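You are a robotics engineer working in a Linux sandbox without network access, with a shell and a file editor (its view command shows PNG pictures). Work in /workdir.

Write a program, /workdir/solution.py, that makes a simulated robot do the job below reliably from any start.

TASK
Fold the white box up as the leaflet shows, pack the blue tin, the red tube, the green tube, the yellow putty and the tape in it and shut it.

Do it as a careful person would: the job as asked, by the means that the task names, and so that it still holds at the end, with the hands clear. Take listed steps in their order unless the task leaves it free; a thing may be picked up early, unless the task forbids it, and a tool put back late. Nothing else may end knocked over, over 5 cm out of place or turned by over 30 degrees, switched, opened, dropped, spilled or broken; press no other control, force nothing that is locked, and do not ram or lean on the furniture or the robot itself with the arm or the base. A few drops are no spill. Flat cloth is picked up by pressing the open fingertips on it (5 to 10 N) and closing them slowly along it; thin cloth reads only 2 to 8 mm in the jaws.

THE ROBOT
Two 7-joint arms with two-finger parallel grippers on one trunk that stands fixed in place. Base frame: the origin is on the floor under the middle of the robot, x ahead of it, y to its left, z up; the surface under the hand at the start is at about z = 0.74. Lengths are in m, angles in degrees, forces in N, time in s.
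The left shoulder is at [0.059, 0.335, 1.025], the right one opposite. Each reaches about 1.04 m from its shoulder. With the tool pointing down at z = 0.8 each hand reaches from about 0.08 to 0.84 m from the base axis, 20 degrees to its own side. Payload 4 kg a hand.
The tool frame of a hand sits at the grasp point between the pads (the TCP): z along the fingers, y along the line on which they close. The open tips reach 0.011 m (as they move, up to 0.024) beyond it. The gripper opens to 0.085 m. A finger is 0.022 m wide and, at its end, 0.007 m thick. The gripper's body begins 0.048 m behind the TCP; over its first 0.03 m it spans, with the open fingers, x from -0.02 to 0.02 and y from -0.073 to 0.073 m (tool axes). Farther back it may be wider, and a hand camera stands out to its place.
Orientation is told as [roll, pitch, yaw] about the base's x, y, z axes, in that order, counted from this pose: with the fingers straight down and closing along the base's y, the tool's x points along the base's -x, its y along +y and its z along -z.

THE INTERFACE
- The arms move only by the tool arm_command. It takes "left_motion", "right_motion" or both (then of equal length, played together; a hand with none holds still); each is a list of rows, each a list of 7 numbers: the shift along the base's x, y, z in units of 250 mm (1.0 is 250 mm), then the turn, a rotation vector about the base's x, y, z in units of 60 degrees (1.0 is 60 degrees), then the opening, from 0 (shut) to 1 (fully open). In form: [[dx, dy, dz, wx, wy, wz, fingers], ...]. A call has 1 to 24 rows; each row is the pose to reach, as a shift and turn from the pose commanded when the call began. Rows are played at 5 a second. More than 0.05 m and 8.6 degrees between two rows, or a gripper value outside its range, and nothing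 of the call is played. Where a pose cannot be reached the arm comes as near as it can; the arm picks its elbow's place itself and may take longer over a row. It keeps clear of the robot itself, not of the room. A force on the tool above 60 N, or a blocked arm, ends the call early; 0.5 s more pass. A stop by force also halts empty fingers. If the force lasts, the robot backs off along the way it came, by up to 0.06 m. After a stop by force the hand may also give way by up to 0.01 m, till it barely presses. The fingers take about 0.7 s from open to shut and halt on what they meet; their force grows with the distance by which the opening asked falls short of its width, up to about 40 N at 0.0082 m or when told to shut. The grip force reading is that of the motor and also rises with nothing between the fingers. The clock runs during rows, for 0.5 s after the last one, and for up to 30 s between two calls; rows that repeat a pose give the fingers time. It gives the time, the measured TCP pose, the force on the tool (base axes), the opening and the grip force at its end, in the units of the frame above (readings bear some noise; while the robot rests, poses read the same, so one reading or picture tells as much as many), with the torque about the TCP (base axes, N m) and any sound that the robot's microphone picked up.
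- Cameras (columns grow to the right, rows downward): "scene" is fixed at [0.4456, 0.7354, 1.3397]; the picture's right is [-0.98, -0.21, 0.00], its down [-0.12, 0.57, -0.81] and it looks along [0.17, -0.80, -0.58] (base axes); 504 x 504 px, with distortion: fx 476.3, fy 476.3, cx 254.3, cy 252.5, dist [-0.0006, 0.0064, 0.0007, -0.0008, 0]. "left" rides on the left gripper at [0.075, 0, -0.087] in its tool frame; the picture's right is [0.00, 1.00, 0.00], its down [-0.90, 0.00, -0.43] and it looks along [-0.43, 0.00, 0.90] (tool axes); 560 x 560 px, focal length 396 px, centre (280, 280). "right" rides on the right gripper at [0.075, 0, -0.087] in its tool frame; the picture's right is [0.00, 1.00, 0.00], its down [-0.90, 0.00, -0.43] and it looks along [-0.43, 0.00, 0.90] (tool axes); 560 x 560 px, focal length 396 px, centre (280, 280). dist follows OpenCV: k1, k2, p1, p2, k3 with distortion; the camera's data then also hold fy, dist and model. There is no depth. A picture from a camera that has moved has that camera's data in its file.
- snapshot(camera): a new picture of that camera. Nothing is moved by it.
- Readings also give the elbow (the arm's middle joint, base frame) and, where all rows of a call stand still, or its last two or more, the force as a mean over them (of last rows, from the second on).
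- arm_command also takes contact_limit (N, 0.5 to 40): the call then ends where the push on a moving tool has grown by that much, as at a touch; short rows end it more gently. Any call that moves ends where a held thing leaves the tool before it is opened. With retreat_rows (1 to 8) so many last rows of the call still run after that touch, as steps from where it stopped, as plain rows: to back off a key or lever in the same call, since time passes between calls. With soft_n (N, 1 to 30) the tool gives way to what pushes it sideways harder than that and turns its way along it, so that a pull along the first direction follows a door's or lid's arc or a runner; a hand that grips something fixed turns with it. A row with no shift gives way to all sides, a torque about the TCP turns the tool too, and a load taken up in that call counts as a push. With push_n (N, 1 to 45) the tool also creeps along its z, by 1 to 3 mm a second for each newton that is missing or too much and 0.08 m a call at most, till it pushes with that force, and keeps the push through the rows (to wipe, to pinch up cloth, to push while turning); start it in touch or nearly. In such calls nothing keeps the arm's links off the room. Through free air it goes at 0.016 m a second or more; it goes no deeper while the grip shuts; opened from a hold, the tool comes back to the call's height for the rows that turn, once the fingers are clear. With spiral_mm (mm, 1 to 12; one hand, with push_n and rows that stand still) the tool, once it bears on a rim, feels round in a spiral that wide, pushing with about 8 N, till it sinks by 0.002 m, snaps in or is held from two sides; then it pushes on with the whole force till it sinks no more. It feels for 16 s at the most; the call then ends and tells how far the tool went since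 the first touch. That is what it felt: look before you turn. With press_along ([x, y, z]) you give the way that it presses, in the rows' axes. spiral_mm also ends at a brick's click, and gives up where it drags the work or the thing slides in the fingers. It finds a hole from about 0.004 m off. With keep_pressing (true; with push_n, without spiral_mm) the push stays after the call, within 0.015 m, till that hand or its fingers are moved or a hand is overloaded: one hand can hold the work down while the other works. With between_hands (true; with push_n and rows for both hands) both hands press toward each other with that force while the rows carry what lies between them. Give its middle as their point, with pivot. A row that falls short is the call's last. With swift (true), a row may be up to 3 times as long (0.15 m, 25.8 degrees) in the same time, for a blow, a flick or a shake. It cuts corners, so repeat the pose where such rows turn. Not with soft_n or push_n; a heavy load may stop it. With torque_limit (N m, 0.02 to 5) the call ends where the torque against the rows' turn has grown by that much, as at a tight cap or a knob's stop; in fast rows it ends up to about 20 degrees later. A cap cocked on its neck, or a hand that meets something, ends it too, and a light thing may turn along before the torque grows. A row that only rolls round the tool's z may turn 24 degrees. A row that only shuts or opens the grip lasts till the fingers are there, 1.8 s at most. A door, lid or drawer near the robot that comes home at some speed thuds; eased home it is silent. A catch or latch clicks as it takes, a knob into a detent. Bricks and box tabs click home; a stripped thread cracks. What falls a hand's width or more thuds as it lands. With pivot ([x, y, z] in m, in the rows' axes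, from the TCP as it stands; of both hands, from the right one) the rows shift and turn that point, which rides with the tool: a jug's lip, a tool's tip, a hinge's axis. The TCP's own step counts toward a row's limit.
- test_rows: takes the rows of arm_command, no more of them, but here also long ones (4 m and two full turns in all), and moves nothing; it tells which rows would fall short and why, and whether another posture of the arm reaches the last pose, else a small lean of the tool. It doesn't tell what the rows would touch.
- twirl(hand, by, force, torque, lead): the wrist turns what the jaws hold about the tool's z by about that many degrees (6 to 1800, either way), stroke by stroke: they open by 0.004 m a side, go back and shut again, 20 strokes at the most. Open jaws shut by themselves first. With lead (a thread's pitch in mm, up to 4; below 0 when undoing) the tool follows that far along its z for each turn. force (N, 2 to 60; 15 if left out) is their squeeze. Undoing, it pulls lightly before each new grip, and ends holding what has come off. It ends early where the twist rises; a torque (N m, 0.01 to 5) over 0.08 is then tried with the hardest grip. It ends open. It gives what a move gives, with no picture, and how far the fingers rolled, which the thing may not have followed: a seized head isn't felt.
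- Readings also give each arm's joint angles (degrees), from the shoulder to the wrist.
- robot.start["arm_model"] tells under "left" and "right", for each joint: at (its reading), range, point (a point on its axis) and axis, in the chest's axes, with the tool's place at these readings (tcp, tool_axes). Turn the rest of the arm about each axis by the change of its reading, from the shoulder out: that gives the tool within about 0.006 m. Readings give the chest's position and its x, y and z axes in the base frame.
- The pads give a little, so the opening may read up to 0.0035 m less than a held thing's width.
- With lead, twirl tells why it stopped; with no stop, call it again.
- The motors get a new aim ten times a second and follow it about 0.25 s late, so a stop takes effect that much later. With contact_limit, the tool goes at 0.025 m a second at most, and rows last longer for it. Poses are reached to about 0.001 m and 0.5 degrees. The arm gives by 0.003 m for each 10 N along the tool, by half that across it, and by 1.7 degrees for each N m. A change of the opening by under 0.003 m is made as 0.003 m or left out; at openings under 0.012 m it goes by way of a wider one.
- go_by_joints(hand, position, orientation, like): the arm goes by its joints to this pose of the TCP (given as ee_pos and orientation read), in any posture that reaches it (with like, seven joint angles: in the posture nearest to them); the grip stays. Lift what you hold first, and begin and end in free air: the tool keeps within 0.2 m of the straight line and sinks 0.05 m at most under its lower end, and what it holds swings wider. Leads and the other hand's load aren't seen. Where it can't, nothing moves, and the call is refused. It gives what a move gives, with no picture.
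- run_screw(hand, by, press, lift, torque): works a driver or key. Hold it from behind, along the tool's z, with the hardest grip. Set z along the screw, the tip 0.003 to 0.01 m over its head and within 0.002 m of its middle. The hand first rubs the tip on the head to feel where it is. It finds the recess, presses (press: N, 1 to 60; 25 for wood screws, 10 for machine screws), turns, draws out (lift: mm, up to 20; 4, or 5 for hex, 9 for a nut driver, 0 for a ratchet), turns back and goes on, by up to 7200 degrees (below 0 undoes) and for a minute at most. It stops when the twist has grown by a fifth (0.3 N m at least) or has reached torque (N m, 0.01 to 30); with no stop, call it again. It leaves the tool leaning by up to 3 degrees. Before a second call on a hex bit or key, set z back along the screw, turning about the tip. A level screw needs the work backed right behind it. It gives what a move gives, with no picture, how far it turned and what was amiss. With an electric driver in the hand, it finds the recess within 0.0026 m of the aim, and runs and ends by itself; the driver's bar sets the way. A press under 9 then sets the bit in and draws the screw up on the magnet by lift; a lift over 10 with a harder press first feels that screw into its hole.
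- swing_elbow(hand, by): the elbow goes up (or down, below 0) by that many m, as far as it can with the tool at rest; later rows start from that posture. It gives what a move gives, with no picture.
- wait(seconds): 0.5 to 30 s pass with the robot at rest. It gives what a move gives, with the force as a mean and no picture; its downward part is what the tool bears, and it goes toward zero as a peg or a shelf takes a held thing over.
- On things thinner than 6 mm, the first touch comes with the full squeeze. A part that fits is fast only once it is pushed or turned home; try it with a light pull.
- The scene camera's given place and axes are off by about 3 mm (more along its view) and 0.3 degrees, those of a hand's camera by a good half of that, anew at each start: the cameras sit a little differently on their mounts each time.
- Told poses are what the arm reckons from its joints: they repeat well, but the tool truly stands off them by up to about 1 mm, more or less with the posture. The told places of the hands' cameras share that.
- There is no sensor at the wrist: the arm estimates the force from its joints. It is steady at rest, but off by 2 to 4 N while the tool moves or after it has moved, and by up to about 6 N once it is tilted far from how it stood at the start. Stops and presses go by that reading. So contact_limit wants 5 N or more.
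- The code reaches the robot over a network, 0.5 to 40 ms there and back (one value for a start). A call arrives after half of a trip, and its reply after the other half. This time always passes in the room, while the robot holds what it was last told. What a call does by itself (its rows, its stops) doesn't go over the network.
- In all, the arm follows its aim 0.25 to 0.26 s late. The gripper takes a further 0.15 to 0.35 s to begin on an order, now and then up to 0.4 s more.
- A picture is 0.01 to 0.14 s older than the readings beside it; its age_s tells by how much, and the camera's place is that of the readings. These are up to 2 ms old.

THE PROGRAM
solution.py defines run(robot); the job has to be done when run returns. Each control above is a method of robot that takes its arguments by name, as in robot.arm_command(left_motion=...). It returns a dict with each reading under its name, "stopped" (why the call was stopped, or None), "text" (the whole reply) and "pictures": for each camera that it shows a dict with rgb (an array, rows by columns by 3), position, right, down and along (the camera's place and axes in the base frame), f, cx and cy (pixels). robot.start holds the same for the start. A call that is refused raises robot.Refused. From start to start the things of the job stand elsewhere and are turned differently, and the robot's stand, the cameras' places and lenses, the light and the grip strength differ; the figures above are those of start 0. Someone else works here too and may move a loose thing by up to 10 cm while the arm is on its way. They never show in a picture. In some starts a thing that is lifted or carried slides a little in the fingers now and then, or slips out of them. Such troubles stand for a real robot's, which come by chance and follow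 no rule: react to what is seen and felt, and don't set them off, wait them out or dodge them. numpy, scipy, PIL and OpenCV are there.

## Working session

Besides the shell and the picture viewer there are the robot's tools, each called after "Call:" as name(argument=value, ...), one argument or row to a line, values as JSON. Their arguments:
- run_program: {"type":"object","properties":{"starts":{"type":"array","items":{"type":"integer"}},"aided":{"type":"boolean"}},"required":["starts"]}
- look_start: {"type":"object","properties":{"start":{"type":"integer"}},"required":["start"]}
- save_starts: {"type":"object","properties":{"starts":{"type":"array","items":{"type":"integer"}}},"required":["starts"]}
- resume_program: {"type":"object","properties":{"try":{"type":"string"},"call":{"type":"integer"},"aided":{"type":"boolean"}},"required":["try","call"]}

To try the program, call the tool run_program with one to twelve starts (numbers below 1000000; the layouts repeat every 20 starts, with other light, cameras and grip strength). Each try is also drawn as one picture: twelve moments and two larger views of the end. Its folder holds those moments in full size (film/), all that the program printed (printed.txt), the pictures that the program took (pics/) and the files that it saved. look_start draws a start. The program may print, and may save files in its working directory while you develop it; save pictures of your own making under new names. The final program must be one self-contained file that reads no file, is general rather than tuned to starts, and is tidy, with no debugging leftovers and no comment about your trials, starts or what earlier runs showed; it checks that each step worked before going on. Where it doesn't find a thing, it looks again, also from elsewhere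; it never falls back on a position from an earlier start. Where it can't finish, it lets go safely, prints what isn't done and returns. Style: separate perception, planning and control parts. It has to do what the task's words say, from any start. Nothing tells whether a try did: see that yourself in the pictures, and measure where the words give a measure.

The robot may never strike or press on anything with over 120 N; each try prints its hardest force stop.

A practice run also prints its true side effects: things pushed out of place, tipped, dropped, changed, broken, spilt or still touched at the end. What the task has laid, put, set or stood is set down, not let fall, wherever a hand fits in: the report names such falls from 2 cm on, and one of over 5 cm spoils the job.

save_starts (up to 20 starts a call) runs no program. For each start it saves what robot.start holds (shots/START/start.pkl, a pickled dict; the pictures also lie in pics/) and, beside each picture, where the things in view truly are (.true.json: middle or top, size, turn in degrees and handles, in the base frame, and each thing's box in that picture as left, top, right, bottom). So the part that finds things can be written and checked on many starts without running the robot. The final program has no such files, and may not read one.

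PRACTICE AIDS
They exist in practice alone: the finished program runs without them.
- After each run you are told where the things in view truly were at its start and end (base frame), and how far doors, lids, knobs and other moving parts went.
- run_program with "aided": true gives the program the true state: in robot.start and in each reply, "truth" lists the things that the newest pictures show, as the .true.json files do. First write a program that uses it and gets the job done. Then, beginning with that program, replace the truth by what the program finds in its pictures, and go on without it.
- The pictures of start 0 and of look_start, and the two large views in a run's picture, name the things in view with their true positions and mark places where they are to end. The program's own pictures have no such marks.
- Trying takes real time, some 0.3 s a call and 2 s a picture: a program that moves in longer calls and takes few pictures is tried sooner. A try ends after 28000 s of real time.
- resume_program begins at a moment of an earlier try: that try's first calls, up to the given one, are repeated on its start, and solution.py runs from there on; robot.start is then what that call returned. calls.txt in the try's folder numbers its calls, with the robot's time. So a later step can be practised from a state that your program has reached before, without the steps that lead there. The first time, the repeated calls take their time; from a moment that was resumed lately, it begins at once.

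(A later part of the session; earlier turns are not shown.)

```bash
cd /workdir; cat src/20_perception.py; ls dev; cat dev/e0.py dev/build.sh
```

```text
# ======================================================================================
# Perception
# ======================================================================================

MAP_ORIGIN = np.array([100.0, -760.0])
MAP_SIZE = np.array([880.0, 1520.0])
CARD_YELLOW = -0.18
EVIDENCE = 150.0
MOUNT_SPREAD = np.array([2.0, 2.0, 2.0, 0.2, 0.2, 0.2])


def colour_channels(rgb):
    """Yellowness, redness and lightness, as logarithms so that shade cancels out of the first two."""
    red, green, blue = np.moveaxis(np.log(rgb + 6), -1, 0)
    return np.dstack([(red + green) / 2 - blue, red - green, (red + green + blue) / 3])


def table_colour(picture):
    """The table's colour to this camera: that of the yellower of the large bright areas."""
    colours = colour_channels(cv2.blur(picture['rgb'].astype(np.float32), (5, 5))).reshape(-1, 3)
    colours = colours[colours[:, 2] > np.percentile(colours[:, 2], 90) - 0.7]
    return np.median(colours[np.abs(colours[:, 0] - np.percentile(colours[:, 0], 80)) < 0.06], axis=0)


def card_likeness(yellow, light, darkest):
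    """From 1 for white card to -1 for the table or the floor."""
    return np.where(light > darkest, np.clip(2 * yellow / CARD_YELLOW - 1, -1, 1), -1)


class View:
    """A picture from a hand with open jaws, and its camera's place in the working frame."""

    def __init__(self, picture, flip, table, camera):
        self.camera = camera
        self.position = np.array(picture['position']) * flip * 1000 - UP * TABLE_Z
        self.axes = np.array([picture[name] for name in ('right', 'down', 'along')]) * flip
        self.lens = np.array([[picture['f'], 0, picture['cx'] - 0.5], [0, picture['f'], picture['cy'] - 0.5], [0, 0, 1]])
        rgb = cv2.GaussianBlur(picture['rgb'].astype(np.float32), (0, 0), 0.9)
        self.colour = (colour_channels(rgb) - table).astype(np.float32)
        warm = rgb[..., :2].mean(axis=2) + 6
        self.white = ((rgb[..., 2] + 6 - warm * np.exp(-table[0])) / np.exp(table[2])).astype(np.float32)
        row, column = np.indices(rgb.shape[:2])
        x, y = (column - picture['cx']) / picture['f'], (row - picture['cy']) / picture['f']
        fingers = (y > 0.11) & (np.abs(x) > 0.31 + 0.5 * np.maximum(y - 0.32, 0)) | (y > 0.6)
        self.clear = (~fingers).astype(np.float32)
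        self.card = card_likeness(self.colour[..., 0], self.colour[..., 2], -1.1) * self.clear

    def remounted(self, error):
        """The view with the camera shifted (mm) and turned (degrees) in its own axes."""
        view = copy.copy(self)
        view.position = self.position + error[:3] @ self.axes
        view.axes = cv2.Rodrigues(np.radians(error[3:]))[0] @ self.axes
        return view

    def mirrored(self):
        view = copy.copy(self)
        view.position, view.axes = self.position * [1, -1, 1], self.axes * [1, -1, 1]
        return view

    def pixels(self, points):
        rays = (points - self.position) @ (self.lens @ self.axes).T
        return rays[..., :2] / rays[..., 2:]

    def shadow(self, points):
        """The places on the table that the points hide."""
        return self.position[:2] + (points - self.position)[:, :2] * (
            self.position[2] / (self.position[2] - points[:, 2:]))

    def from_above(self, cell):
        """Maps of the table's plane (columns along x, rows along y): colour, and what was in sight."""
        plane = np.array([[cell, 0, 0], [0, cell, 0], [*MAP_ORIGIN, 0] - self.position]).T
        size = tuple(int(n) for n in MAP_SIZE / cell)
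        colour, clear = (cv2.warpPerspective(image, self.lens @ self.axes @ plane, size,
                                             flags=cv2.WARP_INVERSE_MAP | cv2.INTER_LINEAR)
                         for image in (self.colour, self.clear))
        return *np.moveaxis(colour, -1, 0), clear > 0.99


def sample(image, pixels):
    pixels = pixels.astype(np.float32)
    flat = pixels.reshape(len(pixels), -1, 2)
    return cv2.remap(image, flat[..., 0], flat[..., 1], cv2.INTER_LINEAR).reshape(pixels.shape[:-1])


def drawn(polygons, shape):
    """A mask of the polygons."""
    mask = np.zeros(shape, np.uint8)
    for polygon in polygons:
        cv2.fillPoly(mask, [np.round(np.asarray(polygon) * 16).astype(np.int32)], 1, shift=4)
    return mask


def distances(mask):
    return cv2.distanceTransform((mask == 0).astype(np.uint8), cv2.DIST_L2, 5)


def grown(mask, radius):
    return distances(mask) <= radius


def mapped(polygons):
    """A map of polygons on the table."""
    return drawn([polygon - MAP_ORIGIN for polygon in polygons], MAP_SIZE[::-1].astype(int))


# ---- the table

def bare_table(view, cell):
    yellow, red, light, seen = view.from_above(cell)
    return seen & (np.abs(yellow) < 0.09) & (np.abs(red) < 0.06) & (light > -0.65)


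def table_edge(views):
    """The x at which the dark floor gives way to the table, or None."""
    votes = 0
    for view in views:
        _, _, light, seen = view.from_above(1)
        floor, table = seen & (light < -0.65), bare_table(view, 1)
        votes = votes + (floor[:, :-8] & table[:, 8:]).sum(axis=0)
    if votes.max() < 80:
        return None
    peak = np.argmax(votes)
    around = np.arange(max(peak - 10, 0), peak + 11)
    return MAP_ORIGIN[0] + 4 + np.average(around, weights=votes[around])


def taken_ground(views, box, things):
    """A map of all that is not known to be table, leaving out the box and the things."""
    free = np.any([bare_table(view, 1) for view in views], axis=0)
    free |= grown(mapped(box.footprint()), 8) | grown(mapped([thing.footprint() for thing in things]), 16)
    return cv2.morphologyEx((~free).astype(np.uint8), cv2.MORPH_OPEN, np.ones((7, 7)))


# ---- the box

def rough_box(views, box, yaws):
    """The place and yaw at which the box's outline best covers what is white."""
    cell, half = 4, 85
    whites = []
    for view in views:
        yellow, _, light, seen = view.from_above(cell)
        whites.append(card_likeness(yellow, light, -0.65) * seen.astype(np.float32))
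    best = (-np.inf, box)
    for yaw in yaws:
        turned, score = Box(box.x, box.y, yaw, box.folds), 0
        for view, white in zip(views, whites):
            inside = drawn([(view.shadow(turned.outline(name)) - [box.x, box.y]) / cell + half for name in PANELS],
                           (2 * half + 1, 2 * half + 1))
            pattern = 2 * inside.astype(np.float32) - grown(inside, 6)
            score = score + cv2.filter2D(white, -1, pattern, borderType=cv2.BORDER_CONSTANT)
        _, top, _, where = cv2.minMaxLoc(score)
        if top > best[0]:
            best = (top, Box(*MAP_ORIGIN + cell * np.array(where), yaw, box.folds))
    return best[1]


def _rim_points():
    """For each panel, points along its outline (u, v, 0), the outline's direction and the way out."""
    rims = {}
    for name, panel in PANELS.items():
        corners = np.array([(*corner, 0.0) for corner in panel.outline])
        rows = []
        for a, b in zip(corners, np.roll(corners, -1, axis=0)):
            along = unit(b - a)
            out = np.cross(along, UP) * np.sign(np.cross(along, UP) @ (a - corners.mean(axis=0)))
            count = int(np.linalg.norm(b - a) / 6)
            rows += [(a + (b - a) * k / count, along, out) for k in range(1, count)]
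        rims[name] = np.array(rows)
    return rims


RIMS = _rim_points()


def rim(box, view):
    """The rim points of the panels, on the face that is turned to the camera, with their directions."""
    parts = []
    for name in PANELS:
        rotation, shift = box.frame(name)
        part = RIMS[name] @ rotation.T
        part[:, 0] += shift + rotation[:, 2] * np.sign((view.position - shift) @ rotation[:, 2]) * CARD / 2
        parts.append(part)
    return np.moveaxis(np.concatenate(parts), 1, 0)


def rim_pixels(box, view):
    """The rim points in the picture, with the directions along the rim and out of the panel."""
    points, along, out = rim(box, view)
    pixels = view.pixels(points)
    along = view.pixels(points + along) - pixels
    along /= np.linalg.norm(along, axis=1, keepdims=True)
    across = along[:, ::-1] * [1, -1]
    return pixels, along, across * np.sign(np.sum(across * (view.pixels(points + out) - pixels), axis=1))[:, None]


def silhouette(box, view):
    return drawn([view.pixels(box.outline(name)) for name in PANELS], view.white.shape)


def outline_matches(box, view, reach):
    """Rim points on the box's silhouette, and where within reach the white really ends."""
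    pixels, along, out = rim_pixels(box, view)
    covered = silhouette(box, view).astype(np.float32)
    probe = pixels[:, None] + out[:, None] * np.array([-4.0, 3.5, 7.0, -reach - 3.0, reach + 3.0])[:, None]
    cover = sample(covered, probe)
    chosen = np.flatnonzero((cover[:, 0] > 0.5) & (cover[:, 1:3].max(axis=1) < 0.5)
                            & (sample(view.clear, probe).min(axis=1) > 0.99))
    if not len(chosen):
        return chosen, np.zeros((0, 2)), np.zeros((0, 2)), np.zeros(0, bool)
    offsets = np.arange(-reach - 2, reach + 2.25, 0.25)
    lines = pixels[chosen, None] + out[chosen, None] * offsets[:, None]
    profile = np.mean([sample(view.white, lines + along[chosen, None] * side) for side in range(-3, 4)], axis=0)
    fall = profile[:, :-16] - profile[:, 16:]
    peak = fall.max(axis=1, keepdims=True)
    near = (np.abs(offsets[8:-8] - offsets[8:-8][fall.argmax(axis=1), None]) < 3) * np.maximum(fall - 0.6 * peak, 1e-9)
    offset = (near * offsets[8:-8]).sum(axis=1) / near.sum(axis=1)
    return chosen, pixels[chosen] + out[chosen] * offset[:, None], out[chosen], peak[:, 0] > 0.04


def fit_box(views, box, cameras=()):
    """Fits the box's place, and the mounts of the named cameras, to the silhouettes.

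    Gives the box, the mounts' errors and the share of the silhouette that was found in its place.
    """
    start = np.array([box.x, box.y, box.yaw, *np.zeros(6 * len(cameras))])
    spread = np.array([1e3] * 3 + list(MOUNT_SPREAD) * len(cameras))

    def unpacked(values):
        errors = dict(zip(cameras, values[3:].reshape(-1, 6)))
        return (Box(*values[:3], box.folds), errors,
                [view.remounted(errors[view.camera]) if errors else view for view in views])

    def misses(values, matches):
        trial, _, seen = unpacked(values)
        return np.concatenate([np.sum((view.pixels(rim(trial, view)[0][chosen]) - ends) * out, axis=1)[found]
                               for view, (chosen, ends, out, found) in zip(seen, matches)])

    values = start
    for reach in (10, 5, 3):
        trial, _, seen = unpacked(values)
        matches = [outline_matches(trial, view, reach) for view in seen]
        values = least_squares(lambda v: np.r_[misses(v, matches), (v - start) / spread], values, loss='cauchy',
                               f_scale=reach / 3, x_scale='jac', max_nfev=8).x
    share = np.sum(np.abs(misses(values, matches)) < 2) / max(sum(len(match[0]) for match in matches), 100)
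    return *unpacked(values)[:2], share


def card_covered(box, views):
    """How many more pixels of card than of anything else lie in the box's silhouettes."""
    return sum(np.vdot(view.card, silhouette(box, view)) for view in views)


def refolded(views, box, ranges):
    """The box with the one fold changed that the silhouettes speak most against, or None if all agree."""
    best = (EVIDENCE, None)
    for name, angles in ranges.items():
        trials = [box.folded({name: angle}) for angle in angles]
        covered = np.array([card_covered(trial, views) for trial in trials])
        gain = covered.max() - covered[np.abs(angles - box.folds[name]) <= 4].max()
        if gain > best[0]:
            best = (gain, trials[covered.argmax()])
    return best[1]


def find_box(views, box, folds):
    """The box, folded as far on its way to the given folds as the views show, or None."""
    ranges = {name: np.linspace(angle, box.folds[name], 25) for name, angle in folds.items() if angle > box.folds[name] + 6}
    trials = []
    for k in (0, 12, 24) if ranges else (0,):
        trial = box.folded(folds | {name: angles[k] for name, angles in ranges.items()})
        trial, _, share = fit_box(views, rough_box(views, trial, box.yaw + np.arange(-24, 25, 4)))
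        trials.append((card_covered(trial, views) - EVIDENCE * (k > 0), share, trial))
    _, share, box = max(trials, key=lambda trial: trial[0])
    for _ in range(2 * len(ranges)):
        other = refolded(views, box, ranges)
        if not other:
            break
        box, _, share = fit_box(views, other)
    return box if share > 0.4 else None


# ---- the things

DIRECTIONS = np.array([heading(angle) for angle in range(0, 360, 10)]).T


def blobs(view, kind):
    """Of each whole patch of the thing's colour and of about its size, its reach in all directions."""
    yellow, red, light, seen = view.from_above(1)
    match = seen & (light > -2.0) & (yellow > kind.yellow[0]) & (yellow < kind.yellow[1])
    match &= (red > kind.red[0]) & (red < kind.red[1])
    match = cv2.morphologyEx(match.astype(np.uint8), cv2.MORPH_OPEN, np.ones((3, 3)))
    count, labels = cv2.connectedComponents(grown(match, 9).astype(np.uint8))
    hidden = grown(~seen, 3)
    rows, columns = np.nonzero(match)
    for label in range(1, count):
        own = labels[rows, columns] == label
        if own.sum() > 200 and not hidden[rows[own], columns[own]].any():
            yield ((np.c_[columns[own], rows[own]] + MAP_ORIGIN) @ DIRECTIONS).max(axis=0) + 0.5


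def find_thing(views, name, z=0.0):
    """The thing, resting at height z, that best explains a patch of its colour, or None."""
    best = (None, 1.4)
    for view in views:
        for reach in blobs(view, THINGS[name]):
            def misses(values):
                thing = Thing(name, *values, z)
                excess = (view.shadow(thing.placed(thing.kind.shape)) @ DIRECTIONS).max(axis=0) - reach
                return excess - np.clip(excess.mean(), -0.5, 1.5)

            middle = np.array([*DIRECTIONS @ reach * 2 / len(reach), 0.0])
            middle = view.position + (middle - view.position) * (1 - (z + 10) / view.position[2])
            yaws = sorted(range(0, 360, 20), key=lambda yaw: np.std(np.add(*misses([*middle[:2], yaw]).reshape(2, -1))))
            for yaw in yaws[:4]:
                fit = least_squares(misses, [*middle[:2], yaw], max_nfev=12)
                misfit = np.sqrt(np.mean(fit.fun ** 2))
                if misfit < best[1]:
                    best = (Thing(name, *fit.x, z), misfit)
    return best[0]


build.sh
dry.py
drystub.py
e0.py
e1.py
e2.py
e3.py
e4.py
ed.py
harness.py
jl.py
jr.py
kin.py
lib.py
log.sh
logs.sh
mk.py
mont.py
off.py
pt.py
stages.py
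sum.py

#!/bin/bash
cd /workdir; cat src/[0-5]*.py dev/harness.py $1 > solution.py; python3 -c "import ast;ast.parse(open('solution.py').read())"
```

```bash
cd /workdir; cat dev/harness.py; cat dev/jl.py; cat dev/off.py; cat dev/sum.py; cat dev/mk.py
```

```text
# ---------------- dev harness
import time as _time
from scipy.spatial import cKDTree
from scipy.optimize import least_squares as _lsq
np.set_printoptions(precision=1, suppress=True, linewidth=200)
_log = open('log.txt', 'w')
def print(*a, **k):
    _log.write(' '.join(str(x) for x in a) + '\n'); _log.flush()
TRUTH = {}
def _boxpts(x0, x1, y0, y1, s0, s1, d=8):
    g = np.array(np.meshgrid(*[np.linspace(a, b, int(np.ceil((b - a) / d)) + 1) for a, b in ((x0, x1), (y0, y1), (s0, s1))])).reshape(3, -1).T
    on = np.isin(g[:, 0], (x0, x1)) | np.isin(g[:, 1], (y0, y1)) | np.isin(g[:, 2], (s0, s1))
    return g[on]
def _cyl(r, s0, s1): return np.array([(r * np.cos(a), r * np.sin(a), s) for a in np.linspace(0, 6.28, 32) for s in np.arange(s0, s1, 10.)])
_BODY = np.vstack([_cyl(40, 72, 160), _cyl(46, 160, 385), _boxpts(40, 97, -25, 25, 98, 128), _boxpts(-65, 0, -30, 30, 110, 160), _boxpts(0, 85, -45, 45, 166, 215)])
def full_hand(p):
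    w = p.opening; sb = tip_setback(w); pts = [_BODY]
    for s, y, x in [(6 + sb, 11.5 + w / 2, 11), (20 + sb, 11.5 + w / 2, 11), (36 + sb, 14 + w / 2, 11), (50 + sb / 2, 33 + w * .45, 14), (62, 41 + w * .37, 20), (75, 49 + w * .28, 20), (88, 56 + w * .2, 20), (100, 63 + w * .1, 20), (112, 60, 20)]:
        pts.append(np.array([(a * x, b * y, s) for a in (-1, 0, 1) for b in (-1, 1, -.8, .8)]))
    P = np.vstack(pts) * [1, 1, -1]
    return P @ p.axes.T + p.tip
def hand_gap(a, b): return cKDTree(full_hand(a)).query(full_hand(b))[0].min()
_play0 = Arms._play
def _play(self, rows, **options):
    gaps = [hand_gap(*[r.get(h, self.aim[h]) for h in HANDS]) for r in rows]
    if min(gaps) < 11: print('   ~~ hand gap %.0f at row %d/%d' % (min(gaps), np.argmin(gaps), len(rows)), {h: np.array(p) for h, p in rows[int(np.argmin(gaps))].items()})
    try: return _play0(self, rows, **options)
    finally:
        extra = [l for l in self.reply['text'].split('\n') if not l.startswith(('clock', 'left_', 'right_', 'chest', 'left joints allow', 'right joints allow', 'truth')) and not re.fullmatch(r'stops so far: \d+, the hardest at \d+ N', l) and 'changed by as much' not in l]
        if extra: print('   !!', ' / '.join(extra)[:400])
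Arms._play = _play
CALLS = [0]; JLOG = []
import pickle as _pickle
def note(r):
    for t in r.get('truth', []) or []: TRUTH[t['name']] = dict(t, stamp=CALLS[0])
def _tname(n, flip):
    a, b = ('right', 'left') if flip > 0 else ('left', 'right')
    n = n.replace('near', a).replace('far', b).replace(' wing', ' lid wing')
    return 'white box ' + {'flap': 'lid flap'}.get(n, n)
def true_box(arms):
    f = arms.flip; t = TRUTH['white box']
    folds = {n: TRUTH[_tname(n, f[1])]['now'] for n in PANELS if _tname(n, f[1]) in TRUTH}
    c = np.array(t['centre']) * f * 1000
    yaw = t['yaw'] if f[1] > 0 else 180 - t['yaw']
    b = Box(c[0], c[1], yaw % 360, folds)
    stale = {n for n in folds if TRUTH[_tname(n, f[1])].get('stamp', 0) < CALLS[0] - 5}
    if t['tilt'] < 1:
        def res(q):
            bb = Box(*q, folds); out = [q[0] - c[0], q[1] - c[1], 0.3 * wrapped(q[2] - yaw)]
            for n in folds:
                tt = TRUTH[_tname(n, f[1])]; P = PANELS[n]
                if n in stale or (P.parent != 'base' and P.parent in stale): continue
                d = np.array(tt['pivot']) * f * 1000 - UP * TABLE_Z - bb.point(*P.hinge, P.parent)
                if 'ear' in n or 'wing' in n:
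                    ax = np.array(tt['axis']) * f; d = d - ax * (d @ ax)
                out += list(d[:2])
            return out
        b = Box(*_lsq(res, [b.x, b.y, b.yaw], loss='soft_l1').x, folds)
    b.tilt = t['tilt']; b.stale = stale
    return b
def snap(arms, cam):
    arms.robot.snapshot(camera=cam if cam == 'scene' else arms.real(cam))
def _abbr(n): return {'front wall': 'FRONT', 'back wall': 'BACK', 'wall top': 'TOP', 'inner wall': 'INNER'}.get(n) or (''.join(w[0] for w in n.split()).upper() if ' ' in n else n.upper())
def show(arms, tag=''):
    b = true_box(arms)
    print('%-14s' % tag, ' '.join('%s%s F%s' % (h[0].upper(), b.local(arms.measured(h).tip).round(), (turn(UP, -b.yaw) @ arms.force(h)).round()) for h in HANDS).replace('. ', ' ').replace('.]', ']').replace('  ', ' ').replace('  ', ' '),
          ' '.join('%s=%.0f' % (_abbr(n), a) for n, a in b.folds.items() if abs(a) > 0.9), 'box %.1f %.1f %.1f/%g' % (b.x, b.y, b.yaw, b.tilt), 't=%.0f' % arms.reply['clock'])
    return b
def panel_points(box, names=None, d=5.0):
    out = []
    for n in names or PANELS:
        o = np.array(PANELS[n].outline, np.float32); lo, hi = o.min(0), o.max(0)
        g = [(x, y) for x in np.linspace(lo[0], hi[0], int((hi[0] - lo[0]) / d) + 2) for y in np.linspace(lo[1], hi[1], int((hi[1] - lo[1]) / d) + 2) if cv2.pointPolygonTest(o, (float(x), float(y)), True) > -0.1]
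        R, s = box.frame(n); out.append(np.array(g) @ R[:, :2].T + s)
    return np.vstack(out)
def body_gap(pose, box, names=None):
    P = full_hand(pose); P = P[(pose.tip - P) @ pose.axes[:, 2] > 42]
    return cKDTree(panel_points(box, names)).query(P)[0].min()

class Spy:
    """counts calls, notes truth"""
    def __init__(s, robot): s._r = robot; s.start = robot.start; s.Refused = robot.Refused; note(robot.start); s.npic = 0
    def __getattr__(s, n):
        f = getattr(s._r, n)
        def g(**k):
            r = f(**k); CALLS[0] += 1; note(r)
            if n == 'snapshot': s.npic += 1
            elif 'left_joint angles' in r:
                JLOG.append((CALLS[0], n, STEP[0], r['clock'], r['left_joint angles'], r['right_joint angles'], r['left_ee_pos'], r['right_ee_pos'], r['left_orientation'], r['right_orientation']))
                if len(JLOG) % 10 == 0: _pickle.dump(JLOG, open('jlog.pkl', 'wb'))
            return r
        return g
LOOKS = []; STATES = {}; STEP = ['']; OPT = dict(fix=False, stop=None, verbose=False)
def true_thing(arms, n):
    t = TRUTH[n]; c = np.array(t['centre']) * arms.flip * 1000
    return Thing(n, c[0], c[1], t.get('yaw', 0) * arms.flip[1], c[2] - TABLE_Z)
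_view0 = Eyes.view
def _view(self, hand):
    v = _view0(self, hand); v.call = self.arms.robot.npic - 1; return v
Eyes.view = _view
def record(job, kind, views, **k):
    LOOKS.append(dict(kind=kind, step=STEP[0], calls=[v.call for v in views], cameras=[v.camera for v in views], flip=job.arms.flip, table=dict(job.eyes.table), mounts=dict(job.eyes.mounts), truth=copy.deepcopy(TRUTH), **k))
    _pickle.dump(LOOKS, open('looks.pkl', 'wb'))
def bx(b): return (b.x, b.y, b.yaw, dict(b.folds))
def fmt_folds(b, t, want=()): return ' '.join('%s%s%.0f%s' % (_abbr(n), '~' if n in t.stale else '=', a, '(%.0f)' % b.folds[n] if abs(b.folds[n] - a) > 5 else '') for n, a in t.folds.items() if n in want or abs(b.folds[n] - a) > 8)
_look0 = Bench.look
def _look(self, *a, **k):
    before = self.box; err = None; v0 = self.views_of_box; n = [0]
    def vb(*x): self.views = v0(*x); n[0] += 1; return self.views
    self.views_of_box = vb; self.views = None
    try: out = _look0(self, *a, **k)
    except Trouble as e: err = e
    finally: del self.views_of_box
    if n[0] != 1: print('  LOOKED', n[0], 'times')
    if not n[0]: raise err
    want = a[0] if a and a[0] else {}
    short = {_abbr(m): round(self.box.folds[m]) for m in want if abs(self.box.folds[m] - want[m]) > 0.1}
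    if short: print('  SHORT', short)
    if not TRUTH:
        if err: raise err
        print('  look', np.array(bx(self.box)[:3]), 't=%.0f' % self.arms.reply['clock']); record(self, 'box', self.views, want=want, before=bx(before), found=bx(self.box)); return out
    t = true_box(self.arms); b = self.box; d = np.array([b.x - t.x, b.y - t.y, wrapped(b.yaw - t.yaw)])
    record(self, 'box', self.views, want=want, before=bx(before), found=bx(b), true=bx(t))
    bad = err or np.abs(d).max() > 3
    print('  look%s true %.0f %.0f %.1f/%g err' % (' BAD %s' % err if bad else '', t.x - self.edge, t.y, t.yaw, t.tilt), d, fmt_folds(b, t, want), 't=%.0f' % self.arms.reply['clock'])
    if bad and OPT['fix']: self.box = Box(t.x, t.y, t.yaw, b.folds)
    elif err: raise err
    return None if err else out
Bench.look = _look
def thing_err(job, th):
    if not th: return 'None'
    if th.name not in TRUTH: return '%.0f %.0f %.0f' % th[1:4]
    t = true_thing(job.arms, th.name)
    return '%.0f %.0f %.0f z%.0f err %.1f %.1f %.0f' % (t.x, t.y, t.yaw, t.z, th.x - t.x, th.y - t.y, 0 if th.name == 'tape' else wrapped(th.yaw - t.yaw, 360 if 'tube' in th.name else 180))
_close0 = Carrying.look_closely
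def _close(self, hand, pose, name):
    seen = []; v0 = self.eyes.view
    self.eyes.view = lambda h: seen.append(v0(h)) or seen[-1]
    try: th = _close0(self, hand, pose, name)
    finally: del self.eyes.view
    record(self, 'thing', seen, name=name, found=th and tuple(th), box=bx(self.box))
    print('    close', hand, name, thing_err(self, th), 'views %d' % len(seen) if len(seen) > 1 else ''); return th
Carrying.look_closely = _close
_survey0 = Bench.survey
def _survey(self):
    _survey0(self); b = self.box
    if TRUTH: t = true_box(self.arms); print('  survey flip', self.arms.flip[1], 'box', np.array(bx(t)[:3]), 'err', np.array([b.x - t.x, b.y - t.y, wrapped(b.yaw - t.yaw)]), 'edge %.1f' % self.edge)
    print('   ', ' | '.join(n[:1] + ' ' + thing_err(self, th) for n, th in self.things.items()))
Bench.survey = _survey
def save_state(job):
    STATES[CALLS[0]] = dict(flip=job.arms.flip, aim={h: tuple(p) for h, p in job.arms.aim.items()}, table=job.eyes.table, mounts=job.eyes.mounts, box=job.box and bx(job.box), edge=job.edge,
                            ground=None if job.ground is None else np.packbits(job.ground), things={n: t and tuple(t) for n, t in job.things.items()}, truth=copy.deepcopy(TRUTH))
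    _pickle.dump(STATES, open('states.pkl', 'wb'))
def restore(robot, st):
    job = Job(Spy(robot)); a = job.arms; a.flip = st['flip']; a.aim = {h: Pose(*p) for h, p in st['aim'].items()}
    job.eyes.table, job.eyes.mounts, job.box, job.edge = st['table'], st['mounts'], Box(*st['box']), st['edge']
    job.ground = np.unpackbits(st['ground']).reshape(MAP_SIZE[::-1].astype(int)); job.things = {n: Thing(*t) for n, t in st['things'].items()}
    for n, t in st['truth'].items(): TRUTH.setdefault(n, t)
    return job
class Stop(Exception): pass
def _wrap(cls, n, state=True):
    f = getattr(cls, n)
    def g(self, *a, **k):
        if n == OPT['stop']: raise Stop
        if state: print('==', n, *[x for x in a if isinstance(x, str)], 'call', CALLS[0]); STEP[0] = n; save_state(self)
        try: return f(self, *a, **k)
        except Trouble as e:
            if not getattr(e, 'told', 0): e.told = 1; print('  TROUBLE in', n, ':', str(e)[:300], 'call', CALLS[0], {h: np.array(p) for h, p in self.arms.aim.items()}); snap(self.arms, 'scene')
            raise
    setattr(cls, n, g)
for _n in 'loosen_wing loosen_far_side loosen_flap loosen_inner_wall fold_sides fold_ears roll_front tuck_front shift_tray fold_back fold_lid_flaps pack check_packing shut_lid'.split(): _wrap(Job, _n)
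for _n in 'survey slide_to_edge clear_zone let_go'.split(): _wrap(Job, _n, False)
_pick0 = Carrying.pick
def _pick(self, c):
    print('    carry', c.thing.name, c.grip.hand, 'turn', c.grip.turn, 'lean', np.array(c.grip.lean), 'gap', c.gap, 'to', np.array(c.goal[1:4]), 'call', CALLS[0]); _pick0(self, c); print('    width %.1f' % self.arms.width(c.grip.hand))
Carrying.pick = _pick
_run0 = run
def run(robot):
    t0 = _time.time()
    try: _run0(Spy(robot))
    except Stop: pass
    _pickle.dump(JLOG, open('jlog.pkl', 'wb'))
    print('== end call', CALLS[0], 'real %.0f cpu %.0f' % (_time.time() - t0, _time.process_time()))
def verbose(job, names=None):
    """logs the truth after every move"""
    a = job.arms; m0 = a.move
    def move(*x, **k):
        m0(*x, **k); b = true_box(a)
        print('   ', ' '.join('%s%s F%s w%.0f' % (h[0].upper(), b.local(a.measured(h).tip).round(1), (turn(UP, -b.yaw) @ a.force(h)).round(), a.width(h)) for h in HANDS).replace('. ', ' ').replace('.]', ']').replace('  ', ' ').replace('  ', ' '),
              ' '.join('%s=%.0f' % (_abbr(n), v) for n, v in b.folds.items() if (n in names if names else abs(v) > 0.9)), 'box %.1f %.1f %.1f/%g' % (b.x, b.y, b.yaw, b.tilt))
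    a.move = move
def rest_of(job, first):
    st = job.stages(); k = next(i for i, s in enumerate(st) if first in s.title)
    try:
        for s in st[k:]: job.attempt(s)
    except Trouble as e: print('STOPPED', s.title, e)
    except Stop: pass
    print('== end call', CALLS[0])
FRONT = ['front wall', 'wall top', 'inner wall']
def joints(job, hand='right'):
    m0 = job.arms.move
    def mv(*a, **k):
        try: m0(*a, **k)
        finally:
            if hand in k: print('      j', np.array(job.arms._reading(hand, 'joint angles')).round(), job.arms._reading(hand, 'elbow') * 1000, job.arms.reply['clock'])
    job.arms.move = mv
import pickle,sys,glob,numpy as np
np.set_printoptions(precision=0,suppress=True,linewidth=200)
def jl(run): return pickle.load(open(glob.glob('/workdir/runs/'+run)[0]+'/jlog.pkl','rb'))
if __name__=='__main__':
    for r in jl(sys.argv[1]):
        if int(sys.argv[2])<=r[0]<=int(sys.argv[3]): print(r[0],r[1][:5],np.array(r[4]),np.array(r[5]))
import glob,os,builtins
os.chdir('/workdir/tmp')
exec(''.join(open(f).read() for f in sorted(glob.glob('/workdir/src/[0-5]*.py')))+open('/workdir/dev/harness.py').read())
print=builtins.print
TRAY=dict.fromkeys(['near side','far side','front wall','wall top','inner wall','near front ear','far front ear','near back ear','far back ear'],90)
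"""compact logs of the last run_program call (or of run N)"""
import sys, glob, re
runs = sorted(glob.glob('/workdir/runs/*')); n = sys.argv[1] if len(sys.argv) > 1 else runs[-1].split('/')[-1][:3]
for d in runs:
    if not d.split('/')[-1].startswith(n): continue
    print('########', d.split('/')[-1]); out = ''
    for l in open(d + '/log.txt'):
        l = l.rstrip()
        m = re.match(r'== (.*?) ?call (\d+)(.*)', l)
        if m:
            name = m.group(1).replace('loosen_', 'l_').replace('fold_', '').replace('pack ', '').split()[0]
            out += ('\n' if name in ('sides', 'back', 'blue', 'check_packing') else ' ') + '[%s %s%s]' % (name, m.group(2), m.group(3)); continue
        m = re.match(r'  look true (\S+) (\S+) (\S+) err \[(.*?)\] (.*?) ?t=\d+', l)
        if m:
            e = max(abs(float(x)) for x in m.group(4).split()); step = out[out.rfind('['):]
            folds = m.group(5) if any(k in step for k in ('ears', 'back', 'flaps', 'shut', 'tuck')) else ' '.join(x for x in m.group(5).split() if '(' in x and not re.match(r'[NF][FB]E[=~]-?\d\(-6', x))
            out += ' ' + ('(%s,%s,%s)' % m.group(1, 2, 3) if 'l_wing' in step or 'shift' in step or 'shut' in step or not m.group(3).endswith('/0') else '.') + (' e[%s]' % ' '.join(m.group(4).split()) if e > 2.3 else '') + (' ' + folds if folds else ''); continue
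        if re.match(r'  look \[', l): out += ' .'; continue
        m = re.match(r'    close (\w+) (\w+)( \w+)? (-?\d+ -?\d+ -?\d+)( z\d+ err (\S+) (\S+) (\S+))? ?(.*)', l)
        if m:
            e = max(abs(float(m.group(6))), abs(float(m.group(7))), abs(float(m.group(8))) / 2) if m.group(5) else 0
            out += ' c' + (m.group(5) if e > 2.5 else '') + (m.group(9).replace('views ', 'x')); continue
        m = re.match(r'    carry (\w+)( \w+)? (left|right) turn (\d+) lean \[(.*?)\] gap (\d+) to \[(.*?)\] call (\d+)', l)
        if m:
            lean = [round(float(x)) for x in m.group(5).split()]
            out += ' %s%s' % (m.group(1)[0], m.group(3)[0].upper()) + (str(lean) if any(lean) else '') + ('g' + m.group(6) if m.group(6) != '12' else ''); continue
        if l.startswith('    width') or re.match(r'    b ', l): continue
        if 'held thing left' in l and 'TROUBLE' not in l: out += ' !left' + (' CLICK' if 'click' in l else ''); continue
        if l.strip().startswith('!! heard'): out += ' ' + l.strip()[10:].upper().replace(', ', '+'); continue
        if l.startswith('  survey'): out += l.strip(); continue
        out += '\n  ' + re.sub(r' +', ' ', l.strip()).replace('array', '').replace(' (the readings are from after the stop)', '').replace('; the commanded pose is now the measured one', '')[:260] + '\n'
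    print(re.sub(r'\n+', '\n', out.strip()))
    p = open(d + '/printed.txt').read().strip()
    if p: print(p[-600:])
"""python3 dev/mk.py RUN CALL experiment.py : builds solution.py that resumes with the saved state"""
import sys, glob, pickle, zlib, base64
run = glob.glob('/workdir/runs/%s*' % sys.argv[1])[0]
st = pickle.load(open(glob.glob(run + '/**/states.pkl', recursive=True)[0], 'rb'))[int(sys.argv[2])]
src = ''.join(open(f).read() for f in sorted(glob.glob('/workdir/src/[0-5]*.py'))) + open('/workdir/dev/harness.py').read()
src += '\nimport zlib, base64\nSTATE = _pickle.loads(zlib.decompress(base64.b64decode(%r)))\n' % base64.b64encode(zlib.compress(pickle.dumps(st)))
open('/workdir/solution.py', 'w').write(src + open(sys.argv[3]).read())
print(run.split('/')[-1])
```

```bash
cd /workdir; ls runs/052_start115; cut -c1-220 runs/052_start115/printed.txt | head -120
```

```text
calls.txt
film
film.png
jlog.pkl
log.txt
looks.pkl
pics
printed.txt
solution.py
states.pkl
```

```bash
cd /workdir; cut -c1-260 runs/052_start115/log.txt | head -70; python3 dev/jl.py 052_start115 325 352
```

```text
  survey flip 1.0 box [674.9   8.2 142.9] err [ 0.4 -1.2 -0.3] edge 399.4
    b 672 226 132 z9 err 1.7 -0.6 -1 | r 556 215 -19 z8 err 2.0 -1.5 1 | g 544 -317 8 z8 err -2.2 0.1 -1 | y 646 -398 -97 z8 err -1.2 -1.0 1 | t 739 -224 -85 z9 err -1.7 -1.0 0
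== loosen_wing call 29
    close left blue tin 672 226 132 z9 err 0.8 0.1 0 
    carry blue tin left turn 180 lean [0. 0.] gap 12 to [673.4 256.  360. ] call 35
    width 50.0
    close left blue tin 673 256 180 z9 err 0.7 0.3 -1 
    close right red tube 556 215 -19 z8 err -1.6 -0.4 0 
    carry red tube right turn 180 lean [-9. -7.] gap 12 to [ 673.4 -296.   360. ] call 52
    width 21.9
    close right red tube 675 -296 -1 z8 err -1.6 0.1 -0 
    close right green tube 544 -317 8 z8 err -1.9 -0.8 -0 
    carry green tube right turn 180 lean [0. 0.] gap 12 to [ 541.4 -356.     0. ] call 70
    width 22.8
    close right green tube 544 -357 0 z8 err -1.9 -0.2 -0 
  look true 92 12 180.2/0 err [ 0.9 -1.2 -0.3]  t=168
  look true 92 12 180.2/0 err [ 0.9 -1.2 -0.3] NW=34 t=212
== loosen_far_side call 129
  look true 103 13 180.0/0 err [ 0.7 -1.3 -0.3] FS=24 FW=22 t=256
== loosen_flap call 154
  look true 92 13 180.0/0 err [ 0.7 -1.2 -0.3]  t=277
  look true 95 13 179.3/0 err [ 1.  -1.4 -0.3] FLAP~17 t=323
== loosen_inner_wall call 198
  look true 98 13 179.9/0 err [ 0.3 -1.2 -0.1] INNER~17 t=367
== fold_sides call 223
  look true 100 12 180.7/0 err [ 1.4 -1.4 -0.5] NS=85 NFE=-1 NBE=-1 FS=85 FFE=-1 FBE=-1 t=492
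== fold_ears call 266
  look true 101 11 180.7/0 err [ 1.4 -1.4 -0.4] NS=82 NFE=84 NBE=83 FS=81 FFE=84 FBE=82 t=620
== roll_front call 319
   !! stopped in row 5 (left hand): the held thing left the tool; the commanded pose is now the measured one
  look true 102 12 180.9/0 err [-0.9 -0.3  0.1] FRONT=50 TOP=21 INNER=67 t=667
== tuck_front call 350
   !! right hand out of reach, approached as far as the arm can: row 2 (row 2: the arm would meet the other arm; short by 0.019 m and 4.0 degrees)
  TROUBLE in tuck_front : a pose is out of reach call 370 {'left': array([541.6,  85.1,  20.4, 181. ,  22. ,   0.4,   7. ]), 'right': array([ 447.7,   64.1,   73.3, -178.9,  -18. ,    7.8,    0. ])}
   ~~ hand gap 6 at row 4/5 {'right': array([ 447.7,   64.1,  260. , -178.9,  -18. ,    7.8,   12. ])}
   !! right hand out of reach, approached as far as the arm can: row 3 (row 3: the arm would meet the other arm; short by 0.023 m and 0.0 degrees)
  SHORT {'FRONT': 50, 'TOP': 24, 'INNER': 67, 'NS': 90, 'FS': 83, 'NFE': 83, 'FFE': 83}
  look true 147 28 167.6/0 err [-1.2 -1.   0.3] FRONT~52 TOP=31(24) INNER=72 NS=85 NFE=84 FS=86 FFE~84 t=722
== tuck_front call 384
   !! right hand out of reach, approached as far as the arm can: row 2 (row 2: the arm would meet the other arm; short by 0.01 m and 2.0 degrees)
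  TROUBLE in tuck_front : a pose is out of reach call 402 {'left': array([601.6,  89.6,  20.4, 167.9,  21.5,  -4.6,   7. ]), 'right': array([ 499.7,   47.7,   75.3, -192.3,  -11.7,    2.5,    0. ])}
   ~~ hand gap 9 at row 2/5 {'left': array([601.6,  89.6,  53.1, 167.9,  19.3,  -3.6,  19.7])}
   ~~ hand gap 8 at row 1/5 {'left': array([601.6,  89.6, 149. , 167.9,  13.5,  -1. ,  19.7])}
   !! heard: thud
   ~~ hand gap 2 at row 1/5 {'right': array([ 499.7,   47.7,  149.2, -192.3,  -11.7,    2.5,   12. ])}
  SHORT {'FRONT': 50, 'TOP': 24, 'INNER': 67, 'FS': 83, 'NFE': 83, 'FFE': 83}
  look true 162 37 171.3/0 err [-0.8 -1.3  0.3] FRONT=52 TOP=31(24) INNER=73(67) NS=86 NFE=84 FS=86 FFE=84 t=777
== tuck_front call 415
   !! right hand out of reach, approached as far as the arm can: row 1 (row 1: the arm would meet the other arm; short by 0.028 m and 7.0 degrees)
  TROUBLE in tuck_front : a pose is out of reach call 435 {'left': array([612.5, 101.7,  20.4, 171.6,  21.8,  -3.2,   7. ]), 'right': array([ 511.6,   63.2,   75.5, -188.3,  -13.7,    2. ,    0. ])}
   ~~ hand gap 2 at row 4/5 {'left': array([612.5, 101.7,  75. , 171.6,  18.1,  -1.7,  19.7])}
   ~~ hand gap 3 at row 2/5 {'right': array([ 511.6,   63.2,  186.2, -188.3,  -13.7,    2. ,   12. ])}
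  SHORT {'FRONT': 50, 'TOP': 24, 'INNER': 67, 'FS': 83, 'NFE': 83, 'FFE': 83}
  look true 182 37 170.2/0 err [-1.1 -1.3  0.3] FRONT=52 TOP=32(24) INNER=73(67) NS=86 NFE=84 FS=86 FFE=84 t=832
Stopped: a pose is out of reach.  Not done: tuck the front wall in, move the tray, fold the back wall, fold the wings and the flap, pack the blue tin, pack the red tube, pack the green tube, pack the yellow putty, pack the tape, see that all is packed, shut th
== end call 448 real 436 cpu 31
325 arm_c [ -5.  38.   0. 107. -47.  49.  41.] [  6.  52. -14.  98. -41.  35.  21.]
326 arm_c [ -5.  38.   0. 107. -47.  49.  41.] [  5.  52. -15.  98. -42.  34.  22.]
327 arm_c [ -5.  38.   0. 107. -47.  49.  41.] [  5.  52. -15.  98. -42.  34.  22.]
328 arm_c [ -4.  38.   0. 107. -47.  48.  40.] [  5.  52. -15.  98. -42.  34.  22.]
329 swing [ -4.  38.   0. 107. -47.  48.  40.] [  5.  52. -15.  98. -42.  34.  22.]
330 arm_c [  1.  40.  -1. 107. -50.  44.  38.] [  5.  52. -15.  98. -42.  34.  22.]
331 arm_c [  6.  37.  -2. 106. -49.  44.  30.] [  5.  52. -15.  98. -42.  34.  22.]
332 arm_c [ 13.  37.   0. 104. -47.  42.  23.] [  5.  52. -15.  98. -42.  34.  22.]
333 arm_c [ 20.  37.   4. 102. -42.  41.  15.] [  5.  52. -15.  98. -42.  34.  22.]
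334 arm_c [ 25.  39.   7. 100. -38.  40.  10.] [  5.  52. -16.  98. -42.  34.  22.]
335 arm_c [ 24.  39.   7. 100. -38.  40.  10.] [  6.  52. -15.  98. -41.  34.  21.]
336 arm_c [ 36.  41.  16.  96. -30.  43.  -3.] [  6.  52. -15.  98. -41.  34.  22.]
337 arm_c [ 45.  45.  23.  90. -22.  49. -14.] [  6.  52. -15.  98. -41.  34.  22.]
338 arm_c [ 49.  47.  26.  88. -19.  51. -18.] [  6.  52. -15.  98. -42.  34.  22.]
339 wait [ 48.  48.  26.  89. -19.  50. -18.] [  6.  52. -15.  98. -42.  34.  22.]
340 arm_c [ 20.  37.   6. 102. -37.  41.  13.] [  6.  52. -15.  98. -42.  34.  22.]
341 arm_c [ 20.  36.   7. 102. -37.  42.  12.] [  6.  52. -15.  98. -42.  34.  22.]
342 arm_c [ 22.  32.   8. 100. -34.  47.   8.] [  6.  52. -15.  98. -42.  34.  22.]
343 arm_c [ 21.  33.   8. 100. -34.  47.   8.] [  8.  44. -12.  97. -38.  42.  13.]
344 arm_c [ 24.  28.  12.  96. -31.  55.   4.] [  9.  35. -10.  92. -34.  54.   4.]
345 arm_c [ 46.  29.  20.  74.  -8.  75. -28.] [ 24.  28.   5.  75.  -2.  78. -19.]
346 swing [ 46.  29.  20.  74.  -8.  75. -28.] [ 24.  28.   5.  75.  -2.  78. -19.]
347 swing [ 46.  29.  20.  74.  -8.  75. -28.] [ 24.  28.   5.  75.  -2.  78. -19.]
348 wait [ 46.  29.  20.  74.  -8.  75. -28.] [ 24.  28.   5.  75.  -2.  78. -19.]
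351 arm_c [  5.  44.   3.  89. -47.  63.  24.] [  8.  40. -13.  94. -34.  48.   8.]
352 swing [  5.  44.   3.  89. -47.  63.  24.] [  7.  40. -13.  94. -34.  48.   8.]
```

```bash
cd /workdir; python3 dev/jl.py 052_start115 350 372; echo; grep -n "== tuck_front\|== shift" runs/052_start107/log.txt runs/049_start18/log.txt runs/049_start8/log.txt; grep -B1 "== tuck_front" runs/052_start107/log.txt runs/049_start18/log.txt runs/049_start8/log.txt | cut -c1-150; cat dev/kin.py | head -60
```

```text
351 arm_c [  5.  44.   3.  89. -47.  63.  24.] [  8.  40. -13.  94. -34.  48.   8.]
352 swing [  5.  44.   3.  89. -47.  63.  24.] [  7.  40. -13.  94. -34.  48.   8.]
353 swing [  5.  44.   3.  89. -47.  63.  24.] [  7.  40. -13.  94. -34.  48.   8.]
354 arm_c [  5.  44.   3.  89. -47.  63.  24.] [  7.  44. -14.  96. -36.  43.  12.]
355 swing [  5.  44.   3.  89. -47.  63.  24.] [  7.  44. -14.  96. -36.  43.  12.]
356 arm_c [  5.  44.   3.  89. -47.  63.  24.] [  6.  52. -15.  97. -38.  35.  18.]
357 arm_c [  5.  44.   3.  89. -47.  63.  24.] [  5.  52. -16.  97. -38.  34.  19.]
358 arm_c [  5.  44.   3.  89. -47.  63.  24.] [  5.  53. -17.  97. -39.  34.  20.]
359 arm_c [  8.  50.   0.  90. -50.  55.  26.] [  4.  53. -17.  97. -39.  34.  20.]
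360 arm_c [ 10.  50.   3.  89. -46.  54.  23.] [  4.  53. -17.  97. -39.  34.  20.]
361 arm_c [ 20.  53.  11.  78. -35.  65.   5.] [  5.  53. -17.  97. -39.  34.  20.]
362 arm_c [ 28.  60.  17.  60. -26.  81.  -9.] [  5.  53. -17.  97. -39.  34.  20.]
363 arm_c [ 29.  63.  18.  54. -23.  86. -12.] [  5.  53. -17.  97. -39.  34.  20.]
364 arm_c [ 29.  63.  18.  55. -23.  85. -12.] [  5.  53. -17.  97. -39.  34.  20.]
365 arm_c [ 29.  64.  18.  55. -23.  85. -12.] [  6.  44. -14.  96. -36.  42.  12.]
366 arm_c [ 29.  64.  18.  55. -23.  85. -12.] [ 43.  40.  12.  91.  -9.  51. -27.]
367 swing [ 29.  64.  18.  55. -23.  85. -12.] [ 43.  40.  12.  91.  -9.  51. -27.]
368 arm_c [ 29.  64.  18.  55. -23.  85. -12.] [ 62.  38.  19.  99.  -3.  35. -44.]
369 swing [ 29.  64.  18.  55. -23.  85. -12.] [ 54.  37.   7.  99.  10.  36. -55.]
370 arm_c [ 29.  64.  18.  55. -23.  85. -12.] [ 92.  59.  67.  90. -43.  56. -19.]
372 arm_c [ 29.  64.  18.  55. -23.  85. -12.] [ 92.  59.  67.  90. -42.  56. -19.]

runs/052_start107/log.txt:32:== tuck_front call 349
runs/052_start107/log.txt:35:== shift_tray call 390
runs/049_start18/log.txt:35:== tuck_front call 386
runs/049_start18/log.txt:38:== shift_tray call 425
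runs/049_start8/log.txt:33:== tuck_front call 367
runs/049_start8/log.txt:37:== shift_tray call 407
runs/052_start107/log.txt-  look true 104 24 180.4/0 err [-1.7  0.4  0.8] FRONT=48 TOP=21 INNER=67 t=641
runs/052_start107/log.txt:== tuck_front call 349
--
runs/049_start18/log.txt-  look true 102 22 180.4/0 err [-2.3 -0.3  0.5] FRONT=50 TOP=18(24) INNER=67 t=704
runs/049_start18/log.txt:== tuck_front call 386
--
runs/049_start8/log.txt-  look true 102 16 180.1/0 err [-2.2  0.   0.8] FRONT=50 TOP=19 INNER=72 t=671
runs/049_start8/log.txt:== tuck_front call 367
import numpy as np, pickle
from scipy.spatial.transform import Rotation as Rot
_m = pickle.load(open('/workdir/shots/9/start.pkl', 'rb'))['arm_model']
CH = np.array([0, 0, 1.0248])
def _rot(a, t):
    K = np.array([[0, -a[2], a[1]], [a[2], 0, -a[0]], [-a[1], a[0], 0]]); return np.eye(3) + np.sin(t) * K + (1 - np.cos(t)) * K @ K
class Arm:
    def __init__(s, h):
        m = _m[h]; s.at = np.radians(m['at']); s.P = np.array(m['point']) + CH; s.A = np.array(m['axis']); s.A /= np.linalg.norm(s.A, axis=1)[:, None]
        s.tcp = np.array(m['tcp']) + CH; s.R = Rot.from_matrix(np.array(m['tool_axes']).T).as_matrix(); s.lim = np.radians(m['range'])
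    def fk(s, q):
        R = np.eye(3); t = np.zeros(3); P = []; A = []
        for i in range(7):
            P.append(R @ s.P[i] + t); A.append(R @ s.A[i])
            r = _rot(s.A[i], q[i] - s.at[i]); t = t + R @ (s.P[i] - r @ s.P[i]); R = R @ r
        return R @ s.tcp + t, R @ s.R, np.array(P), np.array(A)
    def ik(s, q, p, R, W=np.ones(7), pull=0.0, home=None, it=6):
        for k in range(it):
            x, r, P, A = s.fk(q)
            e = np.r_[p - x, Rot.from_matrix(R @ r.T).as_rotvec()]
            if np.abs(e).max() < 1e-4 and k: break
            J = np.vstack([np.cross(A, x - P).T, A.T]); w = W.copy()
            for _ in range(3):
                Jp = (J * w).T @ np.linalg.inv((J * w) @ J.T + 1e-5 * np.eye(6)); dq = Jp @ e
                if k == 0 and pull: dq = dq + (np.eye(7) - Jp @ J) @ (home - q) * pull
                bad = ((q + dq < s.lim[:, 0]) | (q + dq > s.lim[:, 1])) & (w > 1e-6)
                if not bad.any(): break
                w = np.where(bad, 1e-7, w)
            q = np.clip(q + dq * min(1, 0.2 / max(np.abs(dq).max(), 1e-9)), s.lim[:, 0], s.lim[:, 1])
        x, r, P, A = s.fk(q)
        return q, np.linalg.norm(p - x) * 1000 + np.degrees(Rot.from_matrix(R @ r.T).magnitude())
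ARM = {h: Arm(h) for h in ('left', 'right')}
def target(pose):
    lean = Rot.from_rotvec([-pose[5], pose[4], 0], degrees=True).as_matrix(); R = lean @ _rot([0, 0, 1], np.radians(pose[3])) @ np.diag([-1., 1, -1])
    return (np.array(pose[:3]) + [0, 0, 740] - R[:, 2] * 24) / 1000, R
if __name__ == '__main__':
    import glob
    np.set_printoptions(precision=0, suppress=True, linewidth=200)
    L = pickle.load(open(glob.glob('/workdir/runs/019*/**/jlog.pkl', recursive=True)[0], 'rb'))
    for h in ('left',):
        for i in range(1, 33):
            q = np.radians(L[i - 1][1][h])
            for pose in L[i][0].get(h, []): q, err = ARM[h].ik(q, *target(pose))
            print(L[i][1][h], np.degrees(q) - L[i][1][h], '%.1f' % err)
```

```bash
cd /workdir; sed -n 365,374p runs/052_start115/calls.txt | cut -c1-300; ls runs/052_start115/pics | tail -22
```

```text
365 693.8 s arm_command
366 695.5 s arm_command
367 696.3 s swing_elbow
368 697.4 s arm_command
369 698.8 s swing_elbow
370 702.0 s arm_command
371 702.1 s snapshot
372 703.8 s arm_command
373 705.4 s arm_command
374 707.1 s arm_command
394_left.json
394_left.png
395_right.json
395_right.png
417_scene.json
417_scene.png
429_left.json
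429_left.png
430_right.json
430_right.png
450_scene.json
450_scene.png
461_left.json
461_left.png
462_right.json
462_right.png
484_scene.json
484_scene.png
495_left.json
495_left.png
496_right.json
496_right.png
```

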